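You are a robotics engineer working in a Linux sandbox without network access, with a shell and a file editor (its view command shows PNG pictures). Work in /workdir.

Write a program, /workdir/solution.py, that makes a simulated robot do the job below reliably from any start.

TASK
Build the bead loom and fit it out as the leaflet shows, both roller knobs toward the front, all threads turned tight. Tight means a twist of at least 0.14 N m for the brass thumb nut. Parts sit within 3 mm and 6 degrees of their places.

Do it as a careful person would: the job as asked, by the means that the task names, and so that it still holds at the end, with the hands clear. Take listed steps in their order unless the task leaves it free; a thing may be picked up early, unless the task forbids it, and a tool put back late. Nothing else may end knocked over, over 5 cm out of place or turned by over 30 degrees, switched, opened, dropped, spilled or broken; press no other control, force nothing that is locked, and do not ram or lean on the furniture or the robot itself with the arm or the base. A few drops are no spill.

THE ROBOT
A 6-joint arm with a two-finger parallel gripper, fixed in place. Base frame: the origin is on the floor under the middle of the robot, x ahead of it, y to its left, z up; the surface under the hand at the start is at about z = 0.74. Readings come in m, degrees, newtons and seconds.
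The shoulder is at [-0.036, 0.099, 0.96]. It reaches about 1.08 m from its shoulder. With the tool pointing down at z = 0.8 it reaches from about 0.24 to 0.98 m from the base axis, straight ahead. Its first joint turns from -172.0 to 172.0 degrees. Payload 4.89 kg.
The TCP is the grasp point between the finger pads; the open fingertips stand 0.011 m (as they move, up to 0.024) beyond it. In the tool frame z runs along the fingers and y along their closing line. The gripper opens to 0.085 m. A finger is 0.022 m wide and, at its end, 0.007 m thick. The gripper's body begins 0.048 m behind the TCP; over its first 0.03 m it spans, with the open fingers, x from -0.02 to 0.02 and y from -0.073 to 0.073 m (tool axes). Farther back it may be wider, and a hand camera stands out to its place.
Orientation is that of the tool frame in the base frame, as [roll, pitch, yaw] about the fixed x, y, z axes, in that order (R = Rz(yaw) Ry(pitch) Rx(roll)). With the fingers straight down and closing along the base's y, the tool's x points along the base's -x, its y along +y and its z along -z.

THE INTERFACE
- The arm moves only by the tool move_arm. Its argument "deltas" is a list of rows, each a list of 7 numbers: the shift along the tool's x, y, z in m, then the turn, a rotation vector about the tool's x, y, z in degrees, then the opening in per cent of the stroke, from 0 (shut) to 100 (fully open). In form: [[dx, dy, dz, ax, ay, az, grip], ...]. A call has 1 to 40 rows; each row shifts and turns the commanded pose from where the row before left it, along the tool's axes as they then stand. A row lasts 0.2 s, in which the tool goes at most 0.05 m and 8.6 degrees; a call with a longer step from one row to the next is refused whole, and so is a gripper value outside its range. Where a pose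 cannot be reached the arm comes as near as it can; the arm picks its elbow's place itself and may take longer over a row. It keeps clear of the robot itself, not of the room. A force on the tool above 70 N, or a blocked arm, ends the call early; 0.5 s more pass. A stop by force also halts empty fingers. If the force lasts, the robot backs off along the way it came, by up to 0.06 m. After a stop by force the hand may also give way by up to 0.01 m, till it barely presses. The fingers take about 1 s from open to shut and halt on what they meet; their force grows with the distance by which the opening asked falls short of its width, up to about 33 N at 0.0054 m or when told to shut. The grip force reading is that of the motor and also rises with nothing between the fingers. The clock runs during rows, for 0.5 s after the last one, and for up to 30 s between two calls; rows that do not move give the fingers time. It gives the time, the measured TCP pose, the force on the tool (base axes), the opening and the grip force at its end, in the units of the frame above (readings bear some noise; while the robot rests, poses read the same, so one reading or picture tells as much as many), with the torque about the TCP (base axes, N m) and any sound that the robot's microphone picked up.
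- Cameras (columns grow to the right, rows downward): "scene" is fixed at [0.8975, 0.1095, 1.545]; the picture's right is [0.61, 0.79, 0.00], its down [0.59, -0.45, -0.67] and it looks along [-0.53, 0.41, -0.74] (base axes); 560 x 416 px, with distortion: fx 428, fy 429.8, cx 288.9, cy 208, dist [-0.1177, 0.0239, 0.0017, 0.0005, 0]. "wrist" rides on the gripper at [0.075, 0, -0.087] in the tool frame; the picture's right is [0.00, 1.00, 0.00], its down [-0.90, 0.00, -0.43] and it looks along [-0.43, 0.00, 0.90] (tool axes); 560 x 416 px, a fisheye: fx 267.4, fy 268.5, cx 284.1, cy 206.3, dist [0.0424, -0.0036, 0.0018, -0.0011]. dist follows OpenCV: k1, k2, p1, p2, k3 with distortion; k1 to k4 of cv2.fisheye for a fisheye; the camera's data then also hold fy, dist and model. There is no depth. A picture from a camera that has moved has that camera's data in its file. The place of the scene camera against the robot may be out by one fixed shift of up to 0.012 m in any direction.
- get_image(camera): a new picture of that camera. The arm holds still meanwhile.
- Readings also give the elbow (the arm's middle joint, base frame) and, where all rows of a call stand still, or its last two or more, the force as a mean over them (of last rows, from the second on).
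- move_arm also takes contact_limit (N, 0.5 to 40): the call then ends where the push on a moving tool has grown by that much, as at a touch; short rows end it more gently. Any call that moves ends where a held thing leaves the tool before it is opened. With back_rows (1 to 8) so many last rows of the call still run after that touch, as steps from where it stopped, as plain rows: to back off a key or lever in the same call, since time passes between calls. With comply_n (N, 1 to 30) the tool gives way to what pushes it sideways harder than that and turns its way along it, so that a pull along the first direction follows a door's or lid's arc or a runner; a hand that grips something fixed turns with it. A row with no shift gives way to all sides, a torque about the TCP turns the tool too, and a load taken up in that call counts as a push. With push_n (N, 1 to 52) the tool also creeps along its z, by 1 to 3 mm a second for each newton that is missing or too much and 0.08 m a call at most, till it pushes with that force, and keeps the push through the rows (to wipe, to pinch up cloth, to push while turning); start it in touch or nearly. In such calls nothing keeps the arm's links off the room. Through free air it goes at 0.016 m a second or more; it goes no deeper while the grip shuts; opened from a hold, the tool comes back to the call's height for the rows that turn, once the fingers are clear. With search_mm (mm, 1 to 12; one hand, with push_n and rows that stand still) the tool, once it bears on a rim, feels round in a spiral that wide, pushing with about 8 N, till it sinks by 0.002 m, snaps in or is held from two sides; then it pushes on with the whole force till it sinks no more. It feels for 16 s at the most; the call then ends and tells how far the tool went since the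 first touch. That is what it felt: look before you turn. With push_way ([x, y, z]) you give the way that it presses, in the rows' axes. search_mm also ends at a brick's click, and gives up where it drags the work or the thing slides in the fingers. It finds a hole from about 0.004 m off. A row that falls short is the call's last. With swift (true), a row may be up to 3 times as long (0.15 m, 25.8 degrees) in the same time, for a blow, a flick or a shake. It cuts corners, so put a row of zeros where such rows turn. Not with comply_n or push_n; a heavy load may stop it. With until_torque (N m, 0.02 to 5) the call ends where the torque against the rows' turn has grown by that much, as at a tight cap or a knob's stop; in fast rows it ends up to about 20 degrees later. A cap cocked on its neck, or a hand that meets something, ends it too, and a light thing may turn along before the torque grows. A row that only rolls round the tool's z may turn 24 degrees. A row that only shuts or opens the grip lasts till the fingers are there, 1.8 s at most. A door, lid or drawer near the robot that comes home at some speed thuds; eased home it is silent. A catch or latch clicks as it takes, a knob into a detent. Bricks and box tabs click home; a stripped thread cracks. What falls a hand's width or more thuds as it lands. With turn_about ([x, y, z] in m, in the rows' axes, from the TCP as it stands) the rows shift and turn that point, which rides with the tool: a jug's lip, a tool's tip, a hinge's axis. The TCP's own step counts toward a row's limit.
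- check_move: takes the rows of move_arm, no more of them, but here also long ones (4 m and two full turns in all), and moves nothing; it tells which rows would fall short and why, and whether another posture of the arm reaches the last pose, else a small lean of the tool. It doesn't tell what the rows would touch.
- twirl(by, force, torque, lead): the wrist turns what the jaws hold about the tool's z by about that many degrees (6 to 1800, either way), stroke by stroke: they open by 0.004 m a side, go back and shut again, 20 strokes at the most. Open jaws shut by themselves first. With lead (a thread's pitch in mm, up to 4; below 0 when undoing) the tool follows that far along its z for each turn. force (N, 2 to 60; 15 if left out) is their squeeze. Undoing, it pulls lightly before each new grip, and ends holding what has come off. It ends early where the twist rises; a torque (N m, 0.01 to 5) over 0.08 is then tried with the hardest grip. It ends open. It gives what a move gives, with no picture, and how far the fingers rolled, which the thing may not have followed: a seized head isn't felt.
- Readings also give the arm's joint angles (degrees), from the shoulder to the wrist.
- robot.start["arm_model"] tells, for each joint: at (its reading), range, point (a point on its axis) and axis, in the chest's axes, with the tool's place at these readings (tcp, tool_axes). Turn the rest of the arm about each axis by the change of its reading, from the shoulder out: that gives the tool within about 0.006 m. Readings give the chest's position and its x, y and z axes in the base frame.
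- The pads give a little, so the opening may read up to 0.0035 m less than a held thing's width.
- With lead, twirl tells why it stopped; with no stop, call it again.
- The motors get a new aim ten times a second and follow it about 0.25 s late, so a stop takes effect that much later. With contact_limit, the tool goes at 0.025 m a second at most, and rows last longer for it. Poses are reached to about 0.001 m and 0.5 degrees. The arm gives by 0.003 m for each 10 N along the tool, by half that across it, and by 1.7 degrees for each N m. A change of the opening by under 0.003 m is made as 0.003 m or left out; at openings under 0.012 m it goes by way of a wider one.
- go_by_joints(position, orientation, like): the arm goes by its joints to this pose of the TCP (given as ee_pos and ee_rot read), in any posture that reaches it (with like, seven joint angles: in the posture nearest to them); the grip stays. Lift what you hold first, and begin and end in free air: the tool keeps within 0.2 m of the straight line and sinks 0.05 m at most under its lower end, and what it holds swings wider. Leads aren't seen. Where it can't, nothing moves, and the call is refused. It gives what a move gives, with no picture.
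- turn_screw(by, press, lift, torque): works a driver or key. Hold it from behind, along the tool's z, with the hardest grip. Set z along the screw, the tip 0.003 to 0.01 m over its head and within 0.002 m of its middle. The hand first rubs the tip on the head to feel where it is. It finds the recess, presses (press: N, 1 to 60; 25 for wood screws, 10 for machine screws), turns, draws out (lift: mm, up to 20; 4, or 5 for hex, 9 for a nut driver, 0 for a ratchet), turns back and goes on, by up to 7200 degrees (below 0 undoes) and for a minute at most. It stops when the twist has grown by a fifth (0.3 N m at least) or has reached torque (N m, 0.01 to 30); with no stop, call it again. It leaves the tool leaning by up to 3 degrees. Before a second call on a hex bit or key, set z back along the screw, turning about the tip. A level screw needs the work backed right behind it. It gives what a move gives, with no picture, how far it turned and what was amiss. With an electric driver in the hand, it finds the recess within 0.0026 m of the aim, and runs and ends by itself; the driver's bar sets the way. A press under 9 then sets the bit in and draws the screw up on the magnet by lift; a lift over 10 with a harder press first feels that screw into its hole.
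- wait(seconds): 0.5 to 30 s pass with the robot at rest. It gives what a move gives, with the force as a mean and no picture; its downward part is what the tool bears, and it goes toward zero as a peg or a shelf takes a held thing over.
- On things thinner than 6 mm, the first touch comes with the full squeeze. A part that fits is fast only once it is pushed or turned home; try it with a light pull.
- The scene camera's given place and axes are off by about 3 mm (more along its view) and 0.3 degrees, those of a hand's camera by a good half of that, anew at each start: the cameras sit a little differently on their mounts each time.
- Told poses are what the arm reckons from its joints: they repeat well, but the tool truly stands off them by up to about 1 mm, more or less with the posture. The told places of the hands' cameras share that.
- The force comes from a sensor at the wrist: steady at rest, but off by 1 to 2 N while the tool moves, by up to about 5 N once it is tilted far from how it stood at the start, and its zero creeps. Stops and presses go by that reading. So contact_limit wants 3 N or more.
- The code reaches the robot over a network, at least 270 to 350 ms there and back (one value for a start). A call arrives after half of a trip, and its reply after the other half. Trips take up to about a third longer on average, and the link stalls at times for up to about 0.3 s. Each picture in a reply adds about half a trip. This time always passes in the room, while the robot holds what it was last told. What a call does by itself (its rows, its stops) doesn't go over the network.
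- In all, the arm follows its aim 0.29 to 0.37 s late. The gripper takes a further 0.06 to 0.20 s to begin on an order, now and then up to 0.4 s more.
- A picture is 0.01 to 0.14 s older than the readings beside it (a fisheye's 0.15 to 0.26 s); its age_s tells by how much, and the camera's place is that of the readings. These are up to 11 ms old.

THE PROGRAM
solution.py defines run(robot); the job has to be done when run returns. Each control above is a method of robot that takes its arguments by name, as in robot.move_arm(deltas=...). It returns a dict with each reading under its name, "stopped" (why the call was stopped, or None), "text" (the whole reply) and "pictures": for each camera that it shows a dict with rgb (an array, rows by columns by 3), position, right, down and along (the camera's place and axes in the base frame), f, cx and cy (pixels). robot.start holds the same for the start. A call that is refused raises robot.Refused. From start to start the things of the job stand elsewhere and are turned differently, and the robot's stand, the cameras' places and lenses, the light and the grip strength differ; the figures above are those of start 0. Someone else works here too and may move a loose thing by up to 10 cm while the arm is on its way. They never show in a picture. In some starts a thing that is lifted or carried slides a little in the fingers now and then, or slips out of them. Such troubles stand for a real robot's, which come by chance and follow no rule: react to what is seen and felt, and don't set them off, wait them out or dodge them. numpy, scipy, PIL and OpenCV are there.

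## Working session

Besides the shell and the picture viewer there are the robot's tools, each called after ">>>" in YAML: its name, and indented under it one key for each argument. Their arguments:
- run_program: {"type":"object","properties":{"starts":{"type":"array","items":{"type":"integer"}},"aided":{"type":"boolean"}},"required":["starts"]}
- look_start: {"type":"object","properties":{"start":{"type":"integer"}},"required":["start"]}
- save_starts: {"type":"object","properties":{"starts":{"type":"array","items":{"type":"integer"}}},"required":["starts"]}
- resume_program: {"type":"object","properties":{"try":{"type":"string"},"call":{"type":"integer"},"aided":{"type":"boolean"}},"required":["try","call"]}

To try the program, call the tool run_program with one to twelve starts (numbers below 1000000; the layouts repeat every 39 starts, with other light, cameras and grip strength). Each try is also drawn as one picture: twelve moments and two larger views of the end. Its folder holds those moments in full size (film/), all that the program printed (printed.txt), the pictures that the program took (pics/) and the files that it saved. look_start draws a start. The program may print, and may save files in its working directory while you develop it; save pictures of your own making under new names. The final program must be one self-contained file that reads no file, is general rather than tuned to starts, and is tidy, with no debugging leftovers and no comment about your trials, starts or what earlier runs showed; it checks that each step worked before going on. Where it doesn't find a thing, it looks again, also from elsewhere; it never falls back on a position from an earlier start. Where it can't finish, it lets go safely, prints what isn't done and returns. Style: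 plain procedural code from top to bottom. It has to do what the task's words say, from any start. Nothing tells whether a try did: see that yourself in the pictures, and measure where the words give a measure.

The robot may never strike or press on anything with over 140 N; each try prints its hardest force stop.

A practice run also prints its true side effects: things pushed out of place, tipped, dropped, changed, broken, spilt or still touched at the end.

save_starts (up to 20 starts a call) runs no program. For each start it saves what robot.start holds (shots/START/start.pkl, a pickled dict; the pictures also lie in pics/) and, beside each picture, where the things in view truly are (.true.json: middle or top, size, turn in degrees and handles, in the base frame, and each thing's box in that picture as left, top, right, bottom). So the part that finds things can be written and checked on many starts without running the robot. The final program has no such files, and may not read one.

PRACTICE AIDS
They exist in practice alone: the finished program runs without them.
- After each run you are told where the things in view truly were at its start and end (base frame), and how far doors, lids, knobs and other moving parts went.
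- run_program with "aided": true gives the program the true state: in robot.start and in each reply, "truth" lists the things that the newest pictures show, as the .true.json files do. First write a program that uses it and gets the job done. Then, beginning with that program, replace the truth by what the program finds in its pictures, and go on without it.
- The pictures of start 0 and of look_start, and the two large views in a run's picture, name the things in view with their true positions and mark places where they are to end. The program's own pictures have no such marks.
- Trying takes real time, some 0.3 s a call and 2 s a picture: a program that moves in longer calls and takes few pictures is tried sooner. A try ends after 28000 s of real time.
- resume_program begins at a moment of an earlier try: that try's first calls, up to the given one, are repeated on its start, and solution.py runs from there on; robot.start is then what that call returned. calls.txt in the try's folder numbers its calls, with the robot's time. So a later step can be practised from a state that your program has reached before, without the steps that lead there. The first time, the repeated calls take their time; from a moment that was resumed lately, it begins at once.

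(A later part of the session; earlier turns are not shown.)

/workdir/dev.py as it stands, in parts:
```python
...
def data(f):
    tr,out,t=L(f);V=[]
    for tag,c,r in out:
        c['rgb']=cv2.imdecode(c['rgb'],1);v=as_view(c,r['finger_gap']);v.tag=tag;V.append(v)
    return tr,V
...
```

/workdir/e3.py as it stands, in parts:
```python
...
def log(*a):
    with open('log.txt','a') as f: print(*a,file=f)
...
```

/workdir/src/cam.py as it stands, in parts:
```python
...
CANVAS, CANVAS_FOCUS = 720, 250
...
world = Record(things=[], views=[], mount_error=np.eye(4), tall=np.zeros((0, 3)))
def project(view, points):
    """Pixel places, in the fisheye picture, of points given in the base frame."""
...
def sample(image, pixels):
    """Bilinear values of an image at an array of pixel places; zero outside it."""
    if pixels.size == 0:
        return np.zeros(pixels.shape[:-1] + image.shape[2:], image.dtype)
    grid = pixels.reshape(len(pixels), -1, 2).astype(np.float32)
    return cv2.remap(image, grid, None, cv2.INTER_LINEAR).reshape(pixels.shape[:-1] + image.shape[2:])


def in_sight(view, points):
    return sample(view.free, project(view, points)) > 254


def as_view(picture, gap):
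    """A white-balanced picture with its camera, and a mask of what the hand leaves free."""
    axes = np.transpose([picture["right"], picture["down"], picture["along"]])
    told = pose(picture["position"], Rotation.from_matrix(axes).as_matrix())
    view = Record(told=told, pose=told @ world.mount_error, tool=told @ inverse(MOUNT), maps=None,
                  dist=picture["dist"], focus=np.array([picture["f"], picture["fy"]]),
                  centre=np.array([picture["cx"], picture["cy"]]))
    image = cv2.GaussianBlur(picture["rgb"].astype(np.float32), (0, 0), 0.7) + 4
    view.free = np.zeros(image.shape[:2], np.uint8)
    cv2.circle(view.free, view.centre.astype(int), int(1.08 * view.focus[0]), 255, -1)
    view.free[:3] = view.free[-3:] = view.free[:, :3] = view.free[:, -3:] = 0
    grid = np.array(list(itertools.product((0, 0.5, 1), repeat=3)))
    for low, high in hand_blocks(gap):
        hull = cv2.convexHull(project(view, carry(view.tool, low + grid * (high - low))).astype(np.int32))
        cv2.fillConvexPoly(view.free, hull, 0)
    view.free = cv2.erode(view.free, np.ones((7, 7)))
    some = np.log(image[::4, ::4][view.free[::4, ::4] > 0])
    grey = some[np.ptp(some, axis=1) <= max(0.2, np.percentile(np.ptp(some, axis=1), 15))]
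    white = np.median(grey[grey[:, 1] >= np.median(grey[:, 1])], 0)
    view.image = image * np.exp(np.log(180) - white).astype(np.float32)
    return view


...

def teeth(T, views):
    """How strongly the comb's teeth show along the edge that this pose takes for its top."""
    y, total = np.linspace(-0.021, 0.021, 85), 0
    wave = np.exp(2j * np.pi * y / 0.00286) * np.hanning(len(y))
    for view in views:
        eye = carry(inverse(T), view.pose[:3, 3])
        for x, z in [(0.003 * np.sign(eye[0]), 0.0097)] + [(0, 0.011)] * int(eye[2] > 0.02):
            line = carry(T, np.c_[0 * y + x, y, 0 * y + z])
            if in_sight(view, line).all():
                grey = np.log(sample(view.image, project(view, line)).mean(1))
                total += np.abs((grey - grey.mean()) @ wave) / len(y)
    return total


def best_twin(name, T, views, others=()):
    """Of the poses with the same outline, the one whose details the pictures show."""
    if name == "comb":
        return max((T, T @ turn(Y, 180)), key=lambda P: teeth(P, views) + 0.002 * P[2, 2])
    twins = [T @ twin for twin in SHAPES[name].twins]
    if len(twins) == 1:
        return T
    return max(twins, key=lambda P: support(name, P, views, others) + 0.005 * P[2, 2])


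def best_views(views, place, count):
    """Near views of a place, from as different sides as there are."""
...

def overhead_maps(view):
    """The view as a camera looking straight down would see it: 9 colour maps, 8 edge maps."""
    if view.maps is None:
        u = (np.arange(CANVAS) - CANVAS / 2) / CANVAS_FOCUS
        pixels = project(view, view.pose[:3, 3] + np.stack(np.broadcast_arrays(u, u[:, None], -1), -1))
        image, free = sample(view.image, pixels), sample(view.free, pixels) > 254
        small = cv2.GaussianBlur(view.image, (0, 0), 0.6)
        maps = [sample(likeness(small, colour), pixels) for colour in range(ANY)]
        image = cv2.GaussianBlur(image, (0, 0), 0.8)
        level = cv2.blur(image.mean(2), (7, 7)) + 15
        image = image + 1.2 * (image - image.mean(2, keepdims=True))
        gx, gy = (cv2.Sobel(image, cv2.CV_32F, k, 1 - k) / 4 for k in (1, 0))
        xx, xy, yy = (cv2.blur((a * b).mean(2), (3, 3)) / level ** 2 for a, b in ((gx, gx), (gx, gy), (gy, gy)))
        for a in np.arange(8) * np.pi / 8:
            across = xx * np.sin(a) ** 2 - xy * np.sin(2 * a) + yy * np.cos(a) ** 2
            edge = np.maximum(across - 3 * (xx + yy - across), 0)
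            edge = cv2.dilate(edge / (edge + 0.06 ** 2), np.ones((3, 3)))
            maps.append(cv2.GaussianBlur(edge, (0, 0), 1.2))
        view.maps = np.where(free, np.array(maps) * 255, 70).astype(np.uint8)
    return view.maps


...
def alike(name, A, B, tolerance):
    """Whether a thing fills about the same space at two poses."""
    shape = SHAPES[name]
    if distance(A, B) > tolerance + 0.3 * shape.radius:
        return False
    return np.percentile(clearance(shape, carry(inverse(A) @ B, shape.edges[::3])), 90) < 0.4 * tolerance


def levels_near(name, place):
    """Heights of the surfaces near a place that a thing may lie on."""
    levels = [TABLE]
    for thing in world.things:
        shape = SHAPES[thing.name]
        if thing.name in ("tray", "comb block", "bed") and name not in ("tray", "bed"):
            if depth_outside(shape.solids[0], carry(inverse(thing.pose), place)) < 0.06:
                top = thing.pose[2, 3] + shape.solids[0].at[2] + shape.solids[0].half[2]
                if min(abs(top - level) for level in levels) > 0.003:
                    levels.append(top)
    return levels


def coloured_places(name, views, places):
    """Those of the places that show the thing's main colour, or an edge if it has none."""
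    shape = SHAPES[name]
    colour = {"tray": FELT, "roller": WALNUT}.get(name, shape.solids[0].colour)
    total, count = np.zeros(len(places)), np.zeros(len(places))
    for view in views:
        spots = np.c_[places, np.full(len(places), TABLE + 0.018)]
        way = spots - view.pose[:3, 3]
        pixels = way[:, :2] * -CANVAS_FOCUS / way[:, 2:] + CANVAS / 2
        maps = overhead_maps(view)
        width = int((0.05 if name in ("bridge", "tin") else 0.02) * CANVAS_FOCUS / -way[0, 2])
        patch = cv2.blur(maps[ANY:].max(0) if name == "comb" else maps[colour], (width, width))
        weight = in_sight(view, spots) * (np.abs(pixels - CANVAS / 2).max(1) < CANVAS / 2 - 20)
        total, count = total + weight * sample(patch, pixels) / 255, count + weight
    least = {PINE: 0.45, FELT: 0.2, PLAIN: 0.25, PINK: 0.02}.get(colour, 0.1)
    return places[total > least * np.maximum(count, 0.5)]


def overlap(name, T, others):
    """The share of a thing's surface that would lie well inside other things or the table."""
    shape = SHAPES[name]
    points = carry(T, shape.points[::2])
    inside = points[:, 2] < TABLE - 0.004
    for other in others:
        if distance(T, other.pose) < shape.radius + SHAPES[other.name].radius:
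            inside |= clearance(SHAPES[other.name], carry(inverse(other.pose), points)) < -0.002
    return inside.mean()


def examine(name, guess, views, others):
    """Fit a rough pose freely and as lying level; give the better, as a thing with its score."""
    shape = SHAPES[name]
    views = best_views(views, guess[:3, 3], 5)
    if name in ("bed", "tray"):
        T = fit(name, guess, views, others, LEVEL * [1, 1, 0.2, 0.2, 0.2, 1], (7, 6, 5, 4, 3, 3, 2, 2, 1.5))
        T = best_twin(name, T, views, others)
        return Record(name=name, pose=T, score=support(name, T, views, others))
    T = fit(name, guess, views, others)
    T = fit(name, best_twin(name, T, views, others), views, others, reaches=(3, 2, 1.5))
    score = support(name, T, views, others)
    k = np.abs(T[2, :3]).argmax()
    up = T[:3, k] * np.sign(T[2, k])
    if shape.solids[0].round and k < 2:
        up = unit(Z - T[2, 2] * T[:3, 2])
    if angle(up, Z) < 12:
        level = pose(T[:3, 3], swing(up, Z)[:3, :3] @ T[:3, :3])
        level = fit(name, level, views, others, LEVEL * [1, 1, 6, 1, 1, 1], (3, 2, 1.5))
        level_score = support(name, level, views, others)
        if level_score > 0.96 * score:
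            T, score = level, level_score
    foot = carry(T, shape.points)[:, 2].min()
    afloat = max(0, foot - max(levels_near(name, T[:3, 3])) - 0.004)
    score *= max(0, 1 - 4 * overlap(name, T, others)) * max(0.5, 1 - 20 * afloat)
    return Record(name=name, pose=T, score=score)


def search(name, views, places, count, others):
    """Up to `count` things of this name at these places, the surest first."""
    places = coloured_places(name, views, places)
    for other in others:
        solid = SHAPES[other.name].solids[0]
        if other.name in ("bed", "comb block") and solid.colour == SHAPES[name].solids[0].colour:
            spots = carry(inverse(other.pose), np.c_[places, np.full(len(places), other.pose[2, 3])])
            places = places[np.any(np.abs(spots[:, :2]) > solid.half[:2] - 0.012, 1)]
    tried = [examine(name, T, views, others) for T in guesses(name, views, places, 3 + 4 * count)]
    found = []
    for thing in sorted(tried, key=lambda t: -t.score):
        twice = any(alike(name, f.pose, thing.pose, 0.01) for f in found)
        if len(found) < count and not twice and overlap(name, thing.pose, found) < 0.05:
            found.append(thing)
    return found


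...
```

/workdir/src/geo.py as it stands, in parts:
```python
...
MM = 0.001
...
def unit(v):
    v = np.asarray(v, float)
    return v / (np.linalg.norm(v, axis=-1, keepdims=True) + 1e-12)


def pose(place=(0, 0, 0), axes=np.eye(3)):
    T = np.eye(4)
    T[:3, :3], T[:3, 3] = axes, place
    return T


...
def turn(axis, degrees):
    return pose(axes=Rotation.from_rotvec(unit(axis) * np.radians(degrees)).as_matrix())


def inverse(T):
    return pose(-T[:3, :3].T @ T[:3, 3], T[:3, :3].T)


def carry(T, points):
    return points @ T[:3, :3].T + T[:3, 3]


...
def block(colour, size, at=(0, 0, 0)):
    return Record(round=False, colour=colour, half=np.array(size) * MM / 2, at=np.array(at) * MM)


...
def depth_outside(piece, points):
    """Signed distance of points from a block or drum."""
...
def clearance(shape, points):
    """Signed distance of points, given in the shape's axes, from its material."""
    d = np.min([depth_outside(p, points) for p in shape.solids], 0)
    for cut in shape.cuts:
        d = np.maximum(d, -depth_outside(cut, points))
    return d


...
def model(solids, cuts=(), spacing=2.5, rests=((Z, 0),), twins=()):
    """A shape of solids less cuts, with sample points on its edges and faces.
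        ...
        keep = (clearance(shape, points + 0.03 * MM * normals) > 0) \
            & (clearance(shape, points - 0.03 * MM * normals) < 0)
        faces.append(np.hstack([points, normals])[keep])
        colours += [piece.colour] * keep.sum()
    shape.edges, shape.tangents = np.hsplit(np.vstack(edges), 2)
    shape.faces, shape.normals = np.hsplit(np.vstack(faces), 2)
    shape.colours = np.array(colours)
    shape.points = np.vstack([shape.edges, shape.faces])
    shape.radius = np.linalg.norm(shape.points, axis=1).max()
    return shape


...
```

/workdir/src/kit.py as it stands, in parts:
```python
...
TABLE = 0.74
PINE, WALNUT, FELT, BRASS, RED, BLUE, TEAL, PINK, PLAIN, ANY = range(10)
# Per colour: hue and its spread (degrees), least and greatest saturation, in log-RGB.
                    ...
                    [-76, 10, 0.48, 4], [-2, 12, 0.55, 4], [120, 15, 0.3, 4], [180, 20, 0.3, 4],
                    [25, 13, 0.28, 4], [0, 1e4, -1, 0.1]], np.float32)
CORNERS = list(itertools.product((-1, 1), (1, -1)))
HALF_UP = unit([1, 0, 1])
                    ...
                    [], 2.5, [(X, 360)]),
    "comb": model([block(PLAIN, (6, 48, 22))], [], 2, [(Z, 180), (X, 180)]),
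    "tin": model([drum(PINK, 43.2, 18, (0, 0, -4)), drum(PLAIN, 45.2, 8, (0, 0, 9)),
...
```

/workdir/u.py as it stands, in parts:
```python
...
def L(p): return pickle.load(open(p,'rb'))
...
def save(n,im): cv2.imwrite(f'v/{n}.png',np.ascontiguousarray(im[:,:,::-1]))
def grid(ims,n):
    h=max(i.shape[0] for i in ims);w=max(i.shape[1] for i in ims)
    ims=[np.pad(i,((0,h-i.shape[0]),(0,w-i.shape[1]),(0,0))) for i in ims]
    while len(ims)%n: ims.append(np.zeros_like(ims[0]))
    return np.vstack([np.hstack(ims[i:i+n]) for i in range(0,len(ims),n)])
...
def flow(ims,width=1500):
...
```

View /workdir/v/a.png

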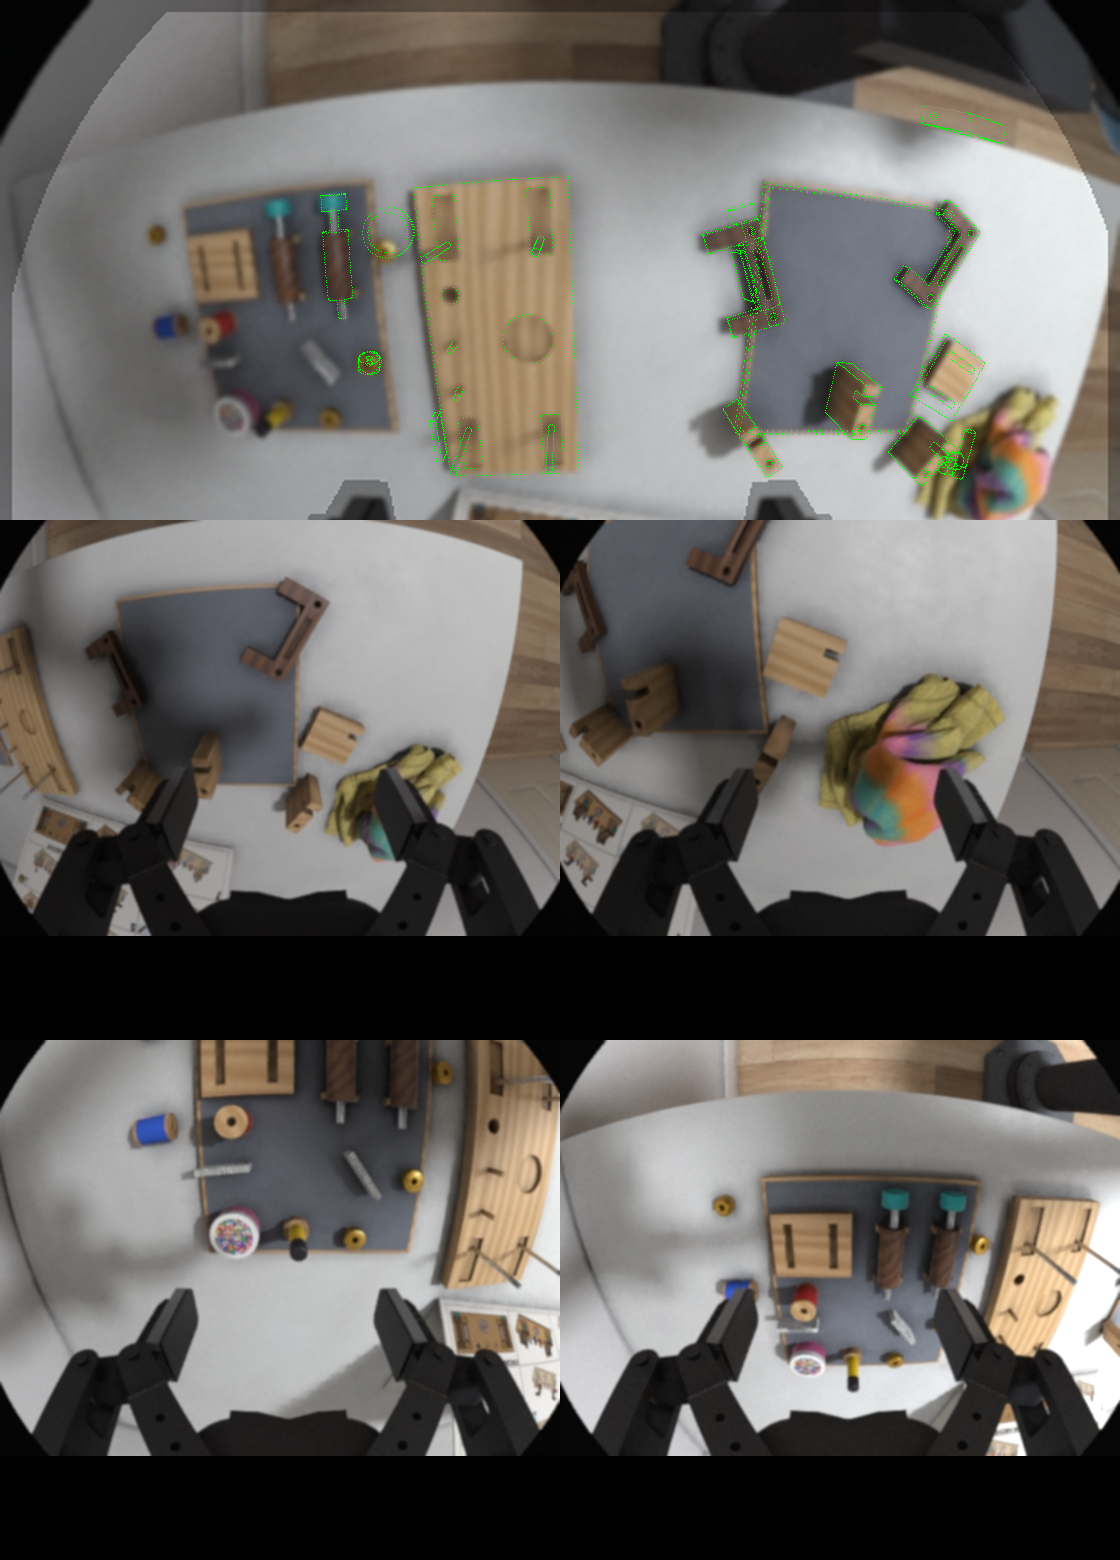

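```bash
cd /workdir; python3 - <<'E'
s=open('src/geo.py').read()
s=s.replace("""    shape.radius =""","""    shape.core = shape.faces - 2.5 * MM * shape.normals
    shape.core = shape.core[clearance(shape, shape.core) < -2 * MM]
    shape.radius =""")
open('src/geo.py','w').write(s)
s=open('src/cam.py').read()
s=s.replace('''    """The share of a thing's surface that would lie well inside other things or the table."""
    shape = SHAPES[name]
    points = carry(T, shape.points[::2])
    inside = points[:, 2] < TABLE - 0.004
''','''    """The share of a thing's core that would lie inside other things or the table."""
    shape = SHAPES[name]
    points = carry(T, shape.core)
    inside = points[:, 2] < TABLE - 0.001
''').replace("carry(inverse(other.pose), points)) < -0.002\n    return inside.mean()","carry(inverse(other.pose), points)) < 0\n    return inside.mean()")
s=s.replace('''        twice = any(alike(name, f.pose, thing.pose, 0.01) for f in found)
        if len(found) < count and not twice and overlap(name, thing.pose, found) < 0.05:''','''        if len(found) < count and overlap(name, thing.pose, found) < 0.03:''')
open('src/cam.py','w').write(s)
E
cat > t6.py <<'E'
from dev import *
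rows=[]
for s in (5,8,13,23,33,35):
    world.mount_error,bed=L(f'runs/006_start{s}/cal.pkl')
    tr,V=data(f'runs/006_start{s}/data.pkl')
    for t in tr:
        if t['name']!='warp comb': continue
        c=np.array(t['centre']);ims=[]
        print(s,t['centre'],t['tilt'],t['yaw'])
        for v in best_views([v for v in V if v.tag=='survey'],c,4)+[v for v in V if v.tag[0]=='close' and np.allclose(v.tag[2],c)]:
            u=project(v,c);d=np.linalg.norm(v.pose[:3,3]-c);k=120/(0.075*267/d)
            M=np.array([[k,0,60-k*u[0]],[0,k,60-k*u[1]]])
            ims.append(cv2.warpAffine(np.clip(v.image,0,255).astype(np.uint8),M,(120,120),flags=cv2.INTER_CUBIC))
        rows.append(np.hstack(ims+[np.zeros((120,120*(7-len(ims))+4,3),np.uint8)]))
save('a',grid(rows,2))
E
python3 t6.py
```

```text
5 [0.674, 0.439, 0.759] 0 -143.0
5 [0.799, 0.435, 0.759] 0 93.0
8 [0.758, 0.298, 0.748] 100 -90.0
8 [0.842, 0.405, 0.747] 111 -165.0
13 [0.759, -0.317, 0.756] 14 -70.0
13 [0.714, -0.269, 0.757] 15 114.0
23 [0.397, -0.662, 0.761] 0 -88.0
23 [0.399, -0.707, 0.761] 0 -88.0
33 [0.638, 0.434, 0.759] 0 -113.0
33 [0.684, 0.289, 0.759] 0 -80.0
35 [0.846, 0.409, 0.743] 90 109.0
35 [0.741, 0.522, 0.759] 0 80.0
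```

View /workdir/v/a.png

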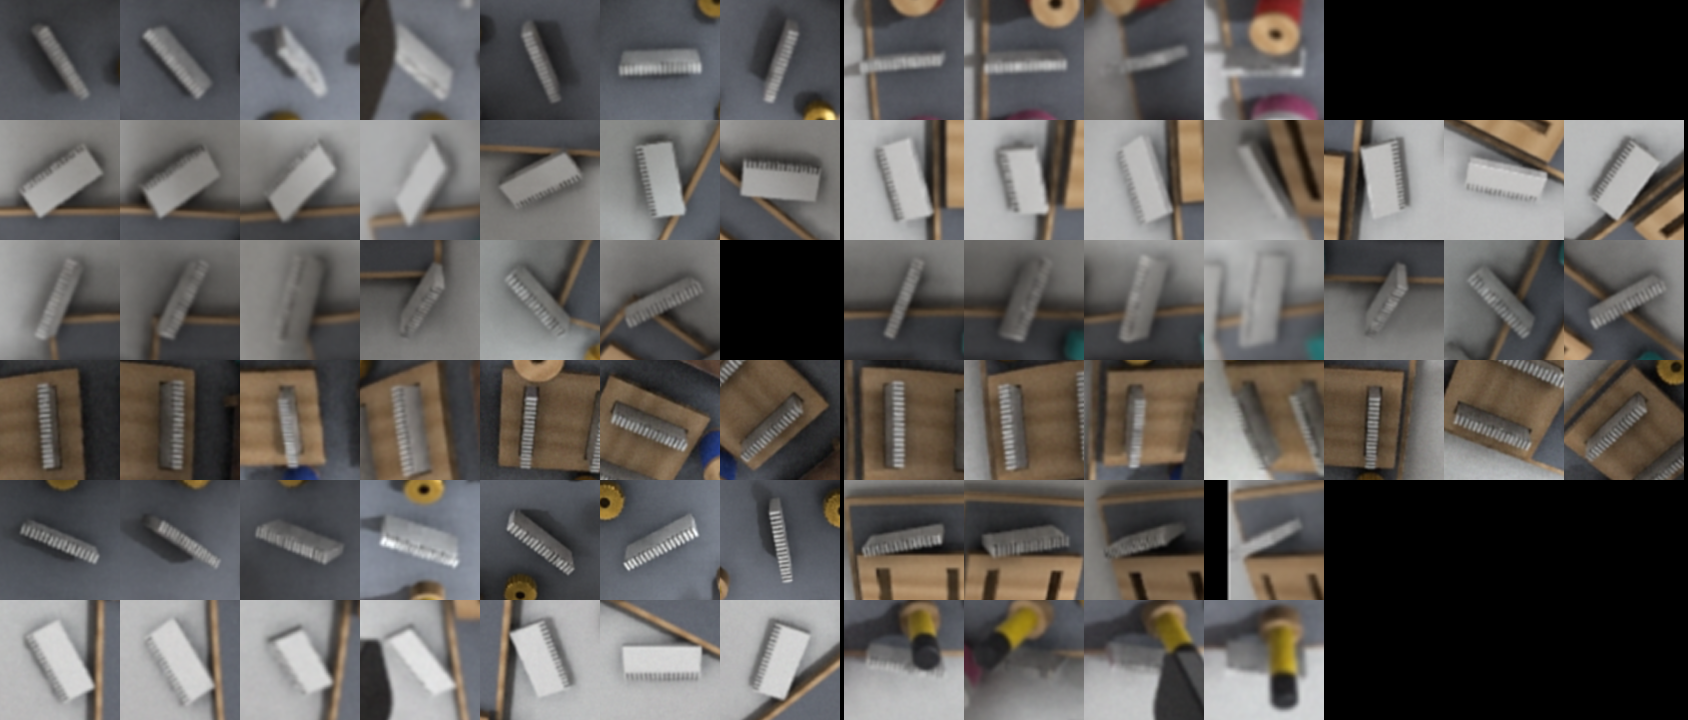

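```bash
cd /workdir; cat > t7.py <<'E'
from dev import *
def stripes(view,raw):
    u=(np.arange(400)-200)/CANVAS_FOCUS
    pixels = project(view, view.pose[:3, 3] + np.stack(np.broadcast_arrays(u, u[:, None], -1), -1))
    grey=cv2.remap(raw,pixels.astype(np.float32),None,cv2.INTER_CUBIC)
    p=0.00286*CANVAS_FOCUS/(view.pose[2,3]-TABLE-0.02)
    y,x=np.mgrid[-12:13,-12:13]/p
    out=0
    for a in np.arange(8)*np.pi/8:
        al,ac=x*np.cos(a)+y*np.sin(a),y*np.cos(a)-x*np.sin(a)
        w=np.exp(-0.5*((al/1.5)**2+(ac/0.6)**2));w/=w.sum()
        e=[]
        for f in (1,0.65):
            k=w*np.exp(2j*np.pi*f*al);k-=w*k.sum()
            e.append(np.hypot(cv2.filter2D(grey,-1,k.real),cv2.filter2D(grey,-1,k.imag)))
        out=np.maximum(out,e[0]-e[1])
    return grey,out
ims=[]
for s in (5,8,13,23,33,35):
    world.mount_error,bed=L(f'runs/006_start{s}/cal.pkl')
    _,o,_=L(f'runs/006_start{s}/data.pkl')
    tr,V=data(f'runs/006_start{s}/data.pkl')
    for v,x in zip(V,o): v.raw=np.log(cv2.imdecode(x[1]['rgb'],1).mean(2).astype(np.float32)+10)
    for t in [t for t in tr if t['name']=='warp comb']:
        c=np.array(t['centre'])
        v=best_views([v for v in V if v.tag=='survey'],c,1)[0]
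        t0=time.time();g,e=stripes(v,v.raw);dt=time.time()-t0
        im=np.clip(np.exp(g)[...,None]*0.6+np.dstack([e/0.02*255,0*e,0*e]),0,255).astype(np.uint8)
        ims.append(im)
        w=c-v.pose[:3,3];px=(w[:2]*-250/w[2]+200).astype(int)
        print(s,e[px[1]-12:px[1]+12,px[0]-12:px[0]+12].max().round(4),np.percentile(e,[90,99]),round(dt,2))
save('a',grid(ims,4))
E
python3 t7.py
```

```text
5 0.0196 [0.0012 0.0037] 0.19
5 0.014 [0.0012 0.0037] 0.17
8 0.03 [0.0008 0.0035] 0.16
8 0.0347 [0.0008 0.0048] 0.16
13 0.0158 [0.0008 0.0028] 0.16
13 0.0219 [0.0008 0.0028] 0.16
23 0.1089 [0.0028 0.012 ] 0.16
23 0.1249 [0.0019 0.0117] 0.16
33 0.1302 [0.002  0.0107] 0.16
33 0.0911 [0.0017 0.0099] 0.16
35 0.0173 [0.0014 0.0054] 0.16
35 0.021 [0.0017 0.0055] 0.16
```

View /workdir/v/a.png

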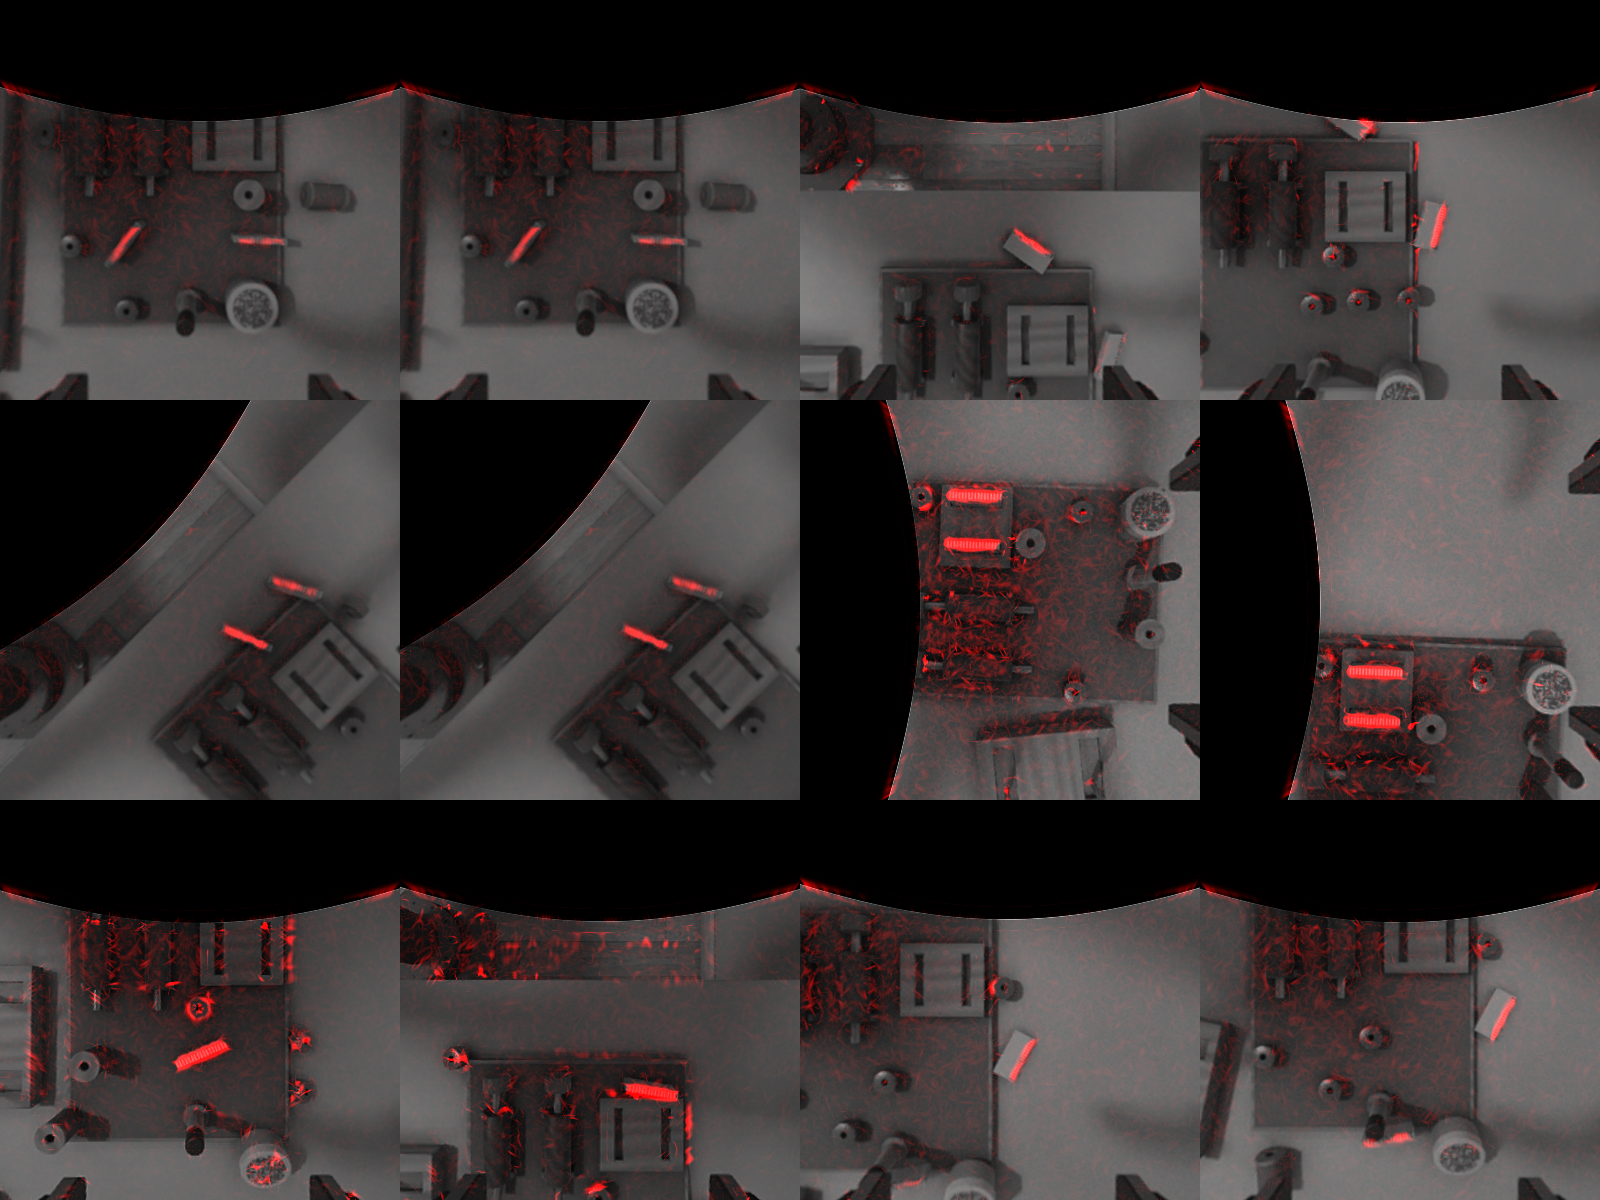

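```bash
cd /workdir; python3 - <<'E'
s=open('src/kit.py').read()
s=s.replace("PINK, PLAIN, ANY = range(10)","PINK, PLAIN, TOOTHED, ANY = range(11)")
s=s.replace("[0, 1e4, -1, 0.1]], np.float32)","[0, 1e4, -1, 0.1], [0, 1e4, -1, 0.2]], np.float32)")
s=s.replace('''model([block(PLAIN, (6, 48, 22))], [], 2, [(Z, 180), (X, 180)])''','''model([block(ANY, (6, 48, 18.5), (0, 0, -1.75)), block(TOOTHED, (6, 48, 3.5), (0, 0, 9.25))],
                  [], 2, [(Z, 180), (X, 360)])''')
s=s.replace("CORNERS =","TOOTH_PITCH = 0.00286\nCORNERS =")
open('src/kit.py','w').write(s)
s=open('src/cam.py').read()
s=s.replace('''    view.free = np.zeros(image.shape[:2], np.uint8)
''','''    view.grey = np.log(picture["rgb"].mean(2).astype(np.float32) + 10)
    view.free = np.zeros(image.shape[:2], np.uint8)
''')
a=s.index('def teeth(');b=s.index('def best_twin')
s=s[:a]+'''def teeth(T, views):
    """How clearly a comb's teeth show along the edge that this pose takes for its top, from 0 to 1."""
    y, best = np.linspace(-0.022, 0.022, 89), 0
    waves = np.exp(2j * np.pi * y / TOOTH_PITCH * np.array([[1], [0.7], [0.8], [1.2]])) * np.hanning(len(y))
    for view in views:
        eye = carry(inverse(T), view.pose[:3, 3])
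        for x, z in [(0.003 * np.sign(eye[0]), 0.0097)] + [(0, 0.011)] * int(eye[2] > 0.02):
            line = carry(T, np.c_[0 * y + x, y, 0 * y + z])
            if in_sight(view, line).all():
                grey = sample(view.grey, project(view, line))
                power = np.abs(waves @ (grey - grey.mean()) / len(y)) ** 2
                best = max(best, power[0] / (power[0] + 4 * power[1:].mean() + 0.002 ** 2))
    return best


'''+s[b:]
s=s.replace('''        return max((T, T @ turn(Y, 180)), key=lambda P: teeth(P, views) + 0.002 * P[2, 2])''','''        return max((T, T @ turn(Y, 180)), key=lambda P: teeth(P, views) + 0.01 * P[2, 2])''')
s=s.replace('''def overhead_maps(view):
    """The view as a camera looking straight down would see it: 9 colour maps, 8 edge maps."""''','''def stripes(grey, period):
    """How strongly each pixel belongs to stripes of this period, from 0 to 1."""
    y, x = np.mgrid[-12:13, -12:13] / period
    strength = 0
    for a in np.arange(8) * np.pi / 8:
        along, across = x * np.cos(a) + y * np.sin(a), y * np.cos(a) - x * np.sin(a)
        window = np.exp(-0.5 * ((along / 1.5) ** 2 + (across / 0.6) ** 2))
        waves = [window / window.sum() * np.exp(2j * np.pi * rate * along) for rate in (1, 0.65)]
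        fine, coarse = (np.hypot(cv2.filter2D(grey, -1, w.real), cv2.filter2D(grey, -1, w.imag)) for w in waves)
        strength = np.maximum(strength, fine - coarse)
    return strength ** 2 / (strength ** 2 + max(0.005, 6 * np.percentile(strength, 90)) ** 2)


def overhead_maps(view):
    """The view as a camera looking straight down would see it: a map per colour, then 8 edge maps."""''')
s=s.replace('''        image = cv2.GaussianBlur(image, (0, 0), 0.8)
''','''        rim = CANVAS // 4
        grey = cv2.remap(view.grey, pixels[rim:-rim, rim:-rim].astype(np.float32), None, cv2.INTER_CUBIC)
        maps[TOOTHED] *= np.pad(stripes(grey, TOOTH_PITCH * CANVAS_FOCUS / (view.pose[2, 3] - TABLE - 0.02)), rim)
        image = cv2.GaussianBlur(image, (0, 0), 0.8)
''')
s=s.replace('''        view.maps = np.where(free, np.array(maps) * 255, 70).astype(np.uint8)
''','''        view.maps = np.where(free, np.array(maps) * 255, 70).astype(np.uint8)
        view.maps[TOOTHED] *= free
''')
s=s.replace('''{"tray": FELT, "roller": WALNUT}.get''','''{"tray": FELT, "comb": TOOTHED}.get''')
s=s.replace('''cv2.blur(maps[ANY:].max(0) if name == "comb" else maps[colour], (width, width))''','''cv2.blur(maps[colour], (width, width))''')
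s=s.replace('''PLAIN: 0.25, PINK''','''TOOTHED: 0.005, PINK''')
s=s.replace('''Those of the places that show the thing's main colour, or an edge if it has none.''','''Those of the places that show the thing's main colour.''')
s=s.replace('''    return Record(name=name, pose=T, score=score)


def search''','''    return Record(name=name, pose=T, score=score * (teeth(T, views) if name == "comb" else 1))


def search''')
s=s.replace('''            if depth_outside(shape.solids[0], carry(inverse(thing.pose), place)) < 0.06:''','''            if depth_outside(shape.solids[0], carry(inverse(thing.pose), place)) < 0.06:''')
open('src/cam.py','w').write(s)
E
(python3 t2.py 5 8 13 > o1.txt 2>&1 & python3 t2.py 23 33 35 > o2.txt 2>&1; wait); cat o1.txt; cat o2.txt | sed 's/|.*nut/.../'
```

```text
5 [3.  6.6 3.  3.1 3.4 1.2 0.8 0.7 0.5 1.2 2.1] bed 0.67 d0.2 | tray 0.46 z744 t0 | tray 0.39 z744 t0 | comb block 0.69 z752 t0 (0.31) | roller 0.61 d1.1 | roller 0.58 d0.6 | bridge 0.70 d0.5 | bridge 0.68 d0.7 t8/8 | cheek 0.70 d0.9 | cheek 0.70 d0.2 t90/90 | cheek 0.70 d1.1 | cheek 0.70 d1.1 | tin 0.68 d0.5 | needle case 0.44 d1.4 (0.31) | red spool 0.64 d1.0 | blue spool 0.55 d0.5 t90/90 | nut 0.58 z749 t17 | **nut 0.51 d1.4 t8/0 | nut 0.51 z745 t11 | nut 0.51 z755 t0 | comb 0.67 d1.0 | comb 0.54 d0.8
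8 [2.5 6.6 2.7 3.  3.6 1.2 0.6 0.3 0.6 1.1 2.2] bed 0.71 d0.8 | tray 0.49 z744 t0 | tray 0.48 z744 t0 | comb block 0.77 z752 t0 (0.29) | roller 0.66 d1.2 | roller 0.65 d1.2 | bridge 0.75 d0.6 | bridge 0.73 d0.7 | cheek 0.77 d0.8 (0.20) | cheek 0.75 d0.8 t90/90 (0.20) | cheek 0.72 d0.9 (0.20) | cheek 0.70 d0.7 (0.20) | tin 0.70 d0.7 | needle case 0.52 d0.9 (0.44) | red spool 0.65 d0.7 t46/47 | blue spool 0.60 d1.0 | nut 0.61 d0.6 | nut 0.58 z755 t0 | nut 0.58 z755 t0 | nut 0.53 z755 t0 | **comb 0.55 d2.7 t79/100 (0.44) | **comb 0.48 d3.4 t100/111 (0.44)
13 [2.5 6.8 3.6 3.6 3.7 1.3 0.7 0.8 0.8 1.1 1.5] bed 0.66 d0.8 | tray 0.49 z744 t0 | tray 0.41 z744 t0 | comb block 0.69 z752 t0 (0.26) | roller 0.62 d1.2 | roller 0.59 d0.5 | bridge 0.70 d0.4 | bridge 0.66 d0.3 t8/8 | cheek 0.72 d1.1 | cheek 0.71 d0.8 | cheek 0.65 d0.9 t90/90 | cheek 0.44 d1.2 t70/68 | tin 0.67 d1.5 | needle case 0.46 d1.3 (0.35) | red spool 0.65 d1.2 | blue spool 0.54 d1.4 | nut 0.56 z755 t0 (0.33) | nut 0.55 d1.1 t7/0 (0.33) | nut 0.52 z747 t0 (0.33) | nut 0.40 z751 t87 (0.33) | comb 0.62 d1.6 t15/15 | comb 0.52 d1.4 t13/14
23 [2.8 6.5 2.6 2.8 3.2 1.2 0.6 0.7 0.6 1.  1.9] bed 0.69 d1.4 ... 0.45 z750 t82 | comb 0.76 d2.2 | comb 0.72 d2.5
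33 [2.4 6.5 2.6 2.8 3.2 0.9 0.7 0.7 0.8 0.9 1.9] bed 0.70 d0.5 ... 0.48 z750 t20 | comb 0.73 d0.6 | comb 0.47 d2.5
35 [2.5 6.9 3.  3.4 3.3 1.1 0.7 0.7 0.6 1.1 1.8] bed 0.72 d0.4 ... 0.52 z756 t0 (0.33) | comb 0.57 d0.9 t90/90 (0.21) | **comb 0.27 d18.9 t134/90 (0.21)
```

```bash
cd /workdir; cat > t6.py <<'E'
from dev import *
from u import ruled
rows=[]
for s in (33,23,8):
    world.mount_error,bed=L(f'runs/006_start{s}/cal.pkl')
    tr,V=data(f'runs/006_start{s}/data.pkl');th=L(f'runs/006_start{s}/things.pkl')
    for t in th:
        if t.name not in('needle case','roller'): continue
        if t.name=='roller' and s!=33: continue
        c=t.pose[:3,3]
        vs=best_views(V,c,5)
        for v in vs[:4]:
            w=unit((v.pose[:3,3]-c)*[1,1,0]);U=np.cross(Z,w)
            if t.name=='roller': U=t.pose[:3,2];Vv=np.cross(Z,U);O=c*[1,1,0]+[0,0,.752];ww,hh=.14,.06
            else: Vv=-Z;O=c*[1,1,0]+[0,0,.778];ww,hh=.06,.09
            res=.0003;xs=np.arange(-ww/2,ww/2,res);ys=np.arange(-hh/2,hh/2,res)
            im=np.clip(sample(v.image,project(v,O+xs[None,:,None]*U+ys[:,None,None]*Vv))*1.3,0,255).astype(np.uint8)
            for k in range(-7,8):
                x=int((k*.01+ww/2)/res);y=int((k*.01+hh/2)/res)
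                if 0<=x<im.shape[1]: im[::5,x]=(0,255,255)
                if 0<=y<im.shape[0]: im[y,::5]=(0,255,255)
            rows.append(im)
save('a',flow(rows,1650))
E
python3 t6.py
```

```text
(no output)
```

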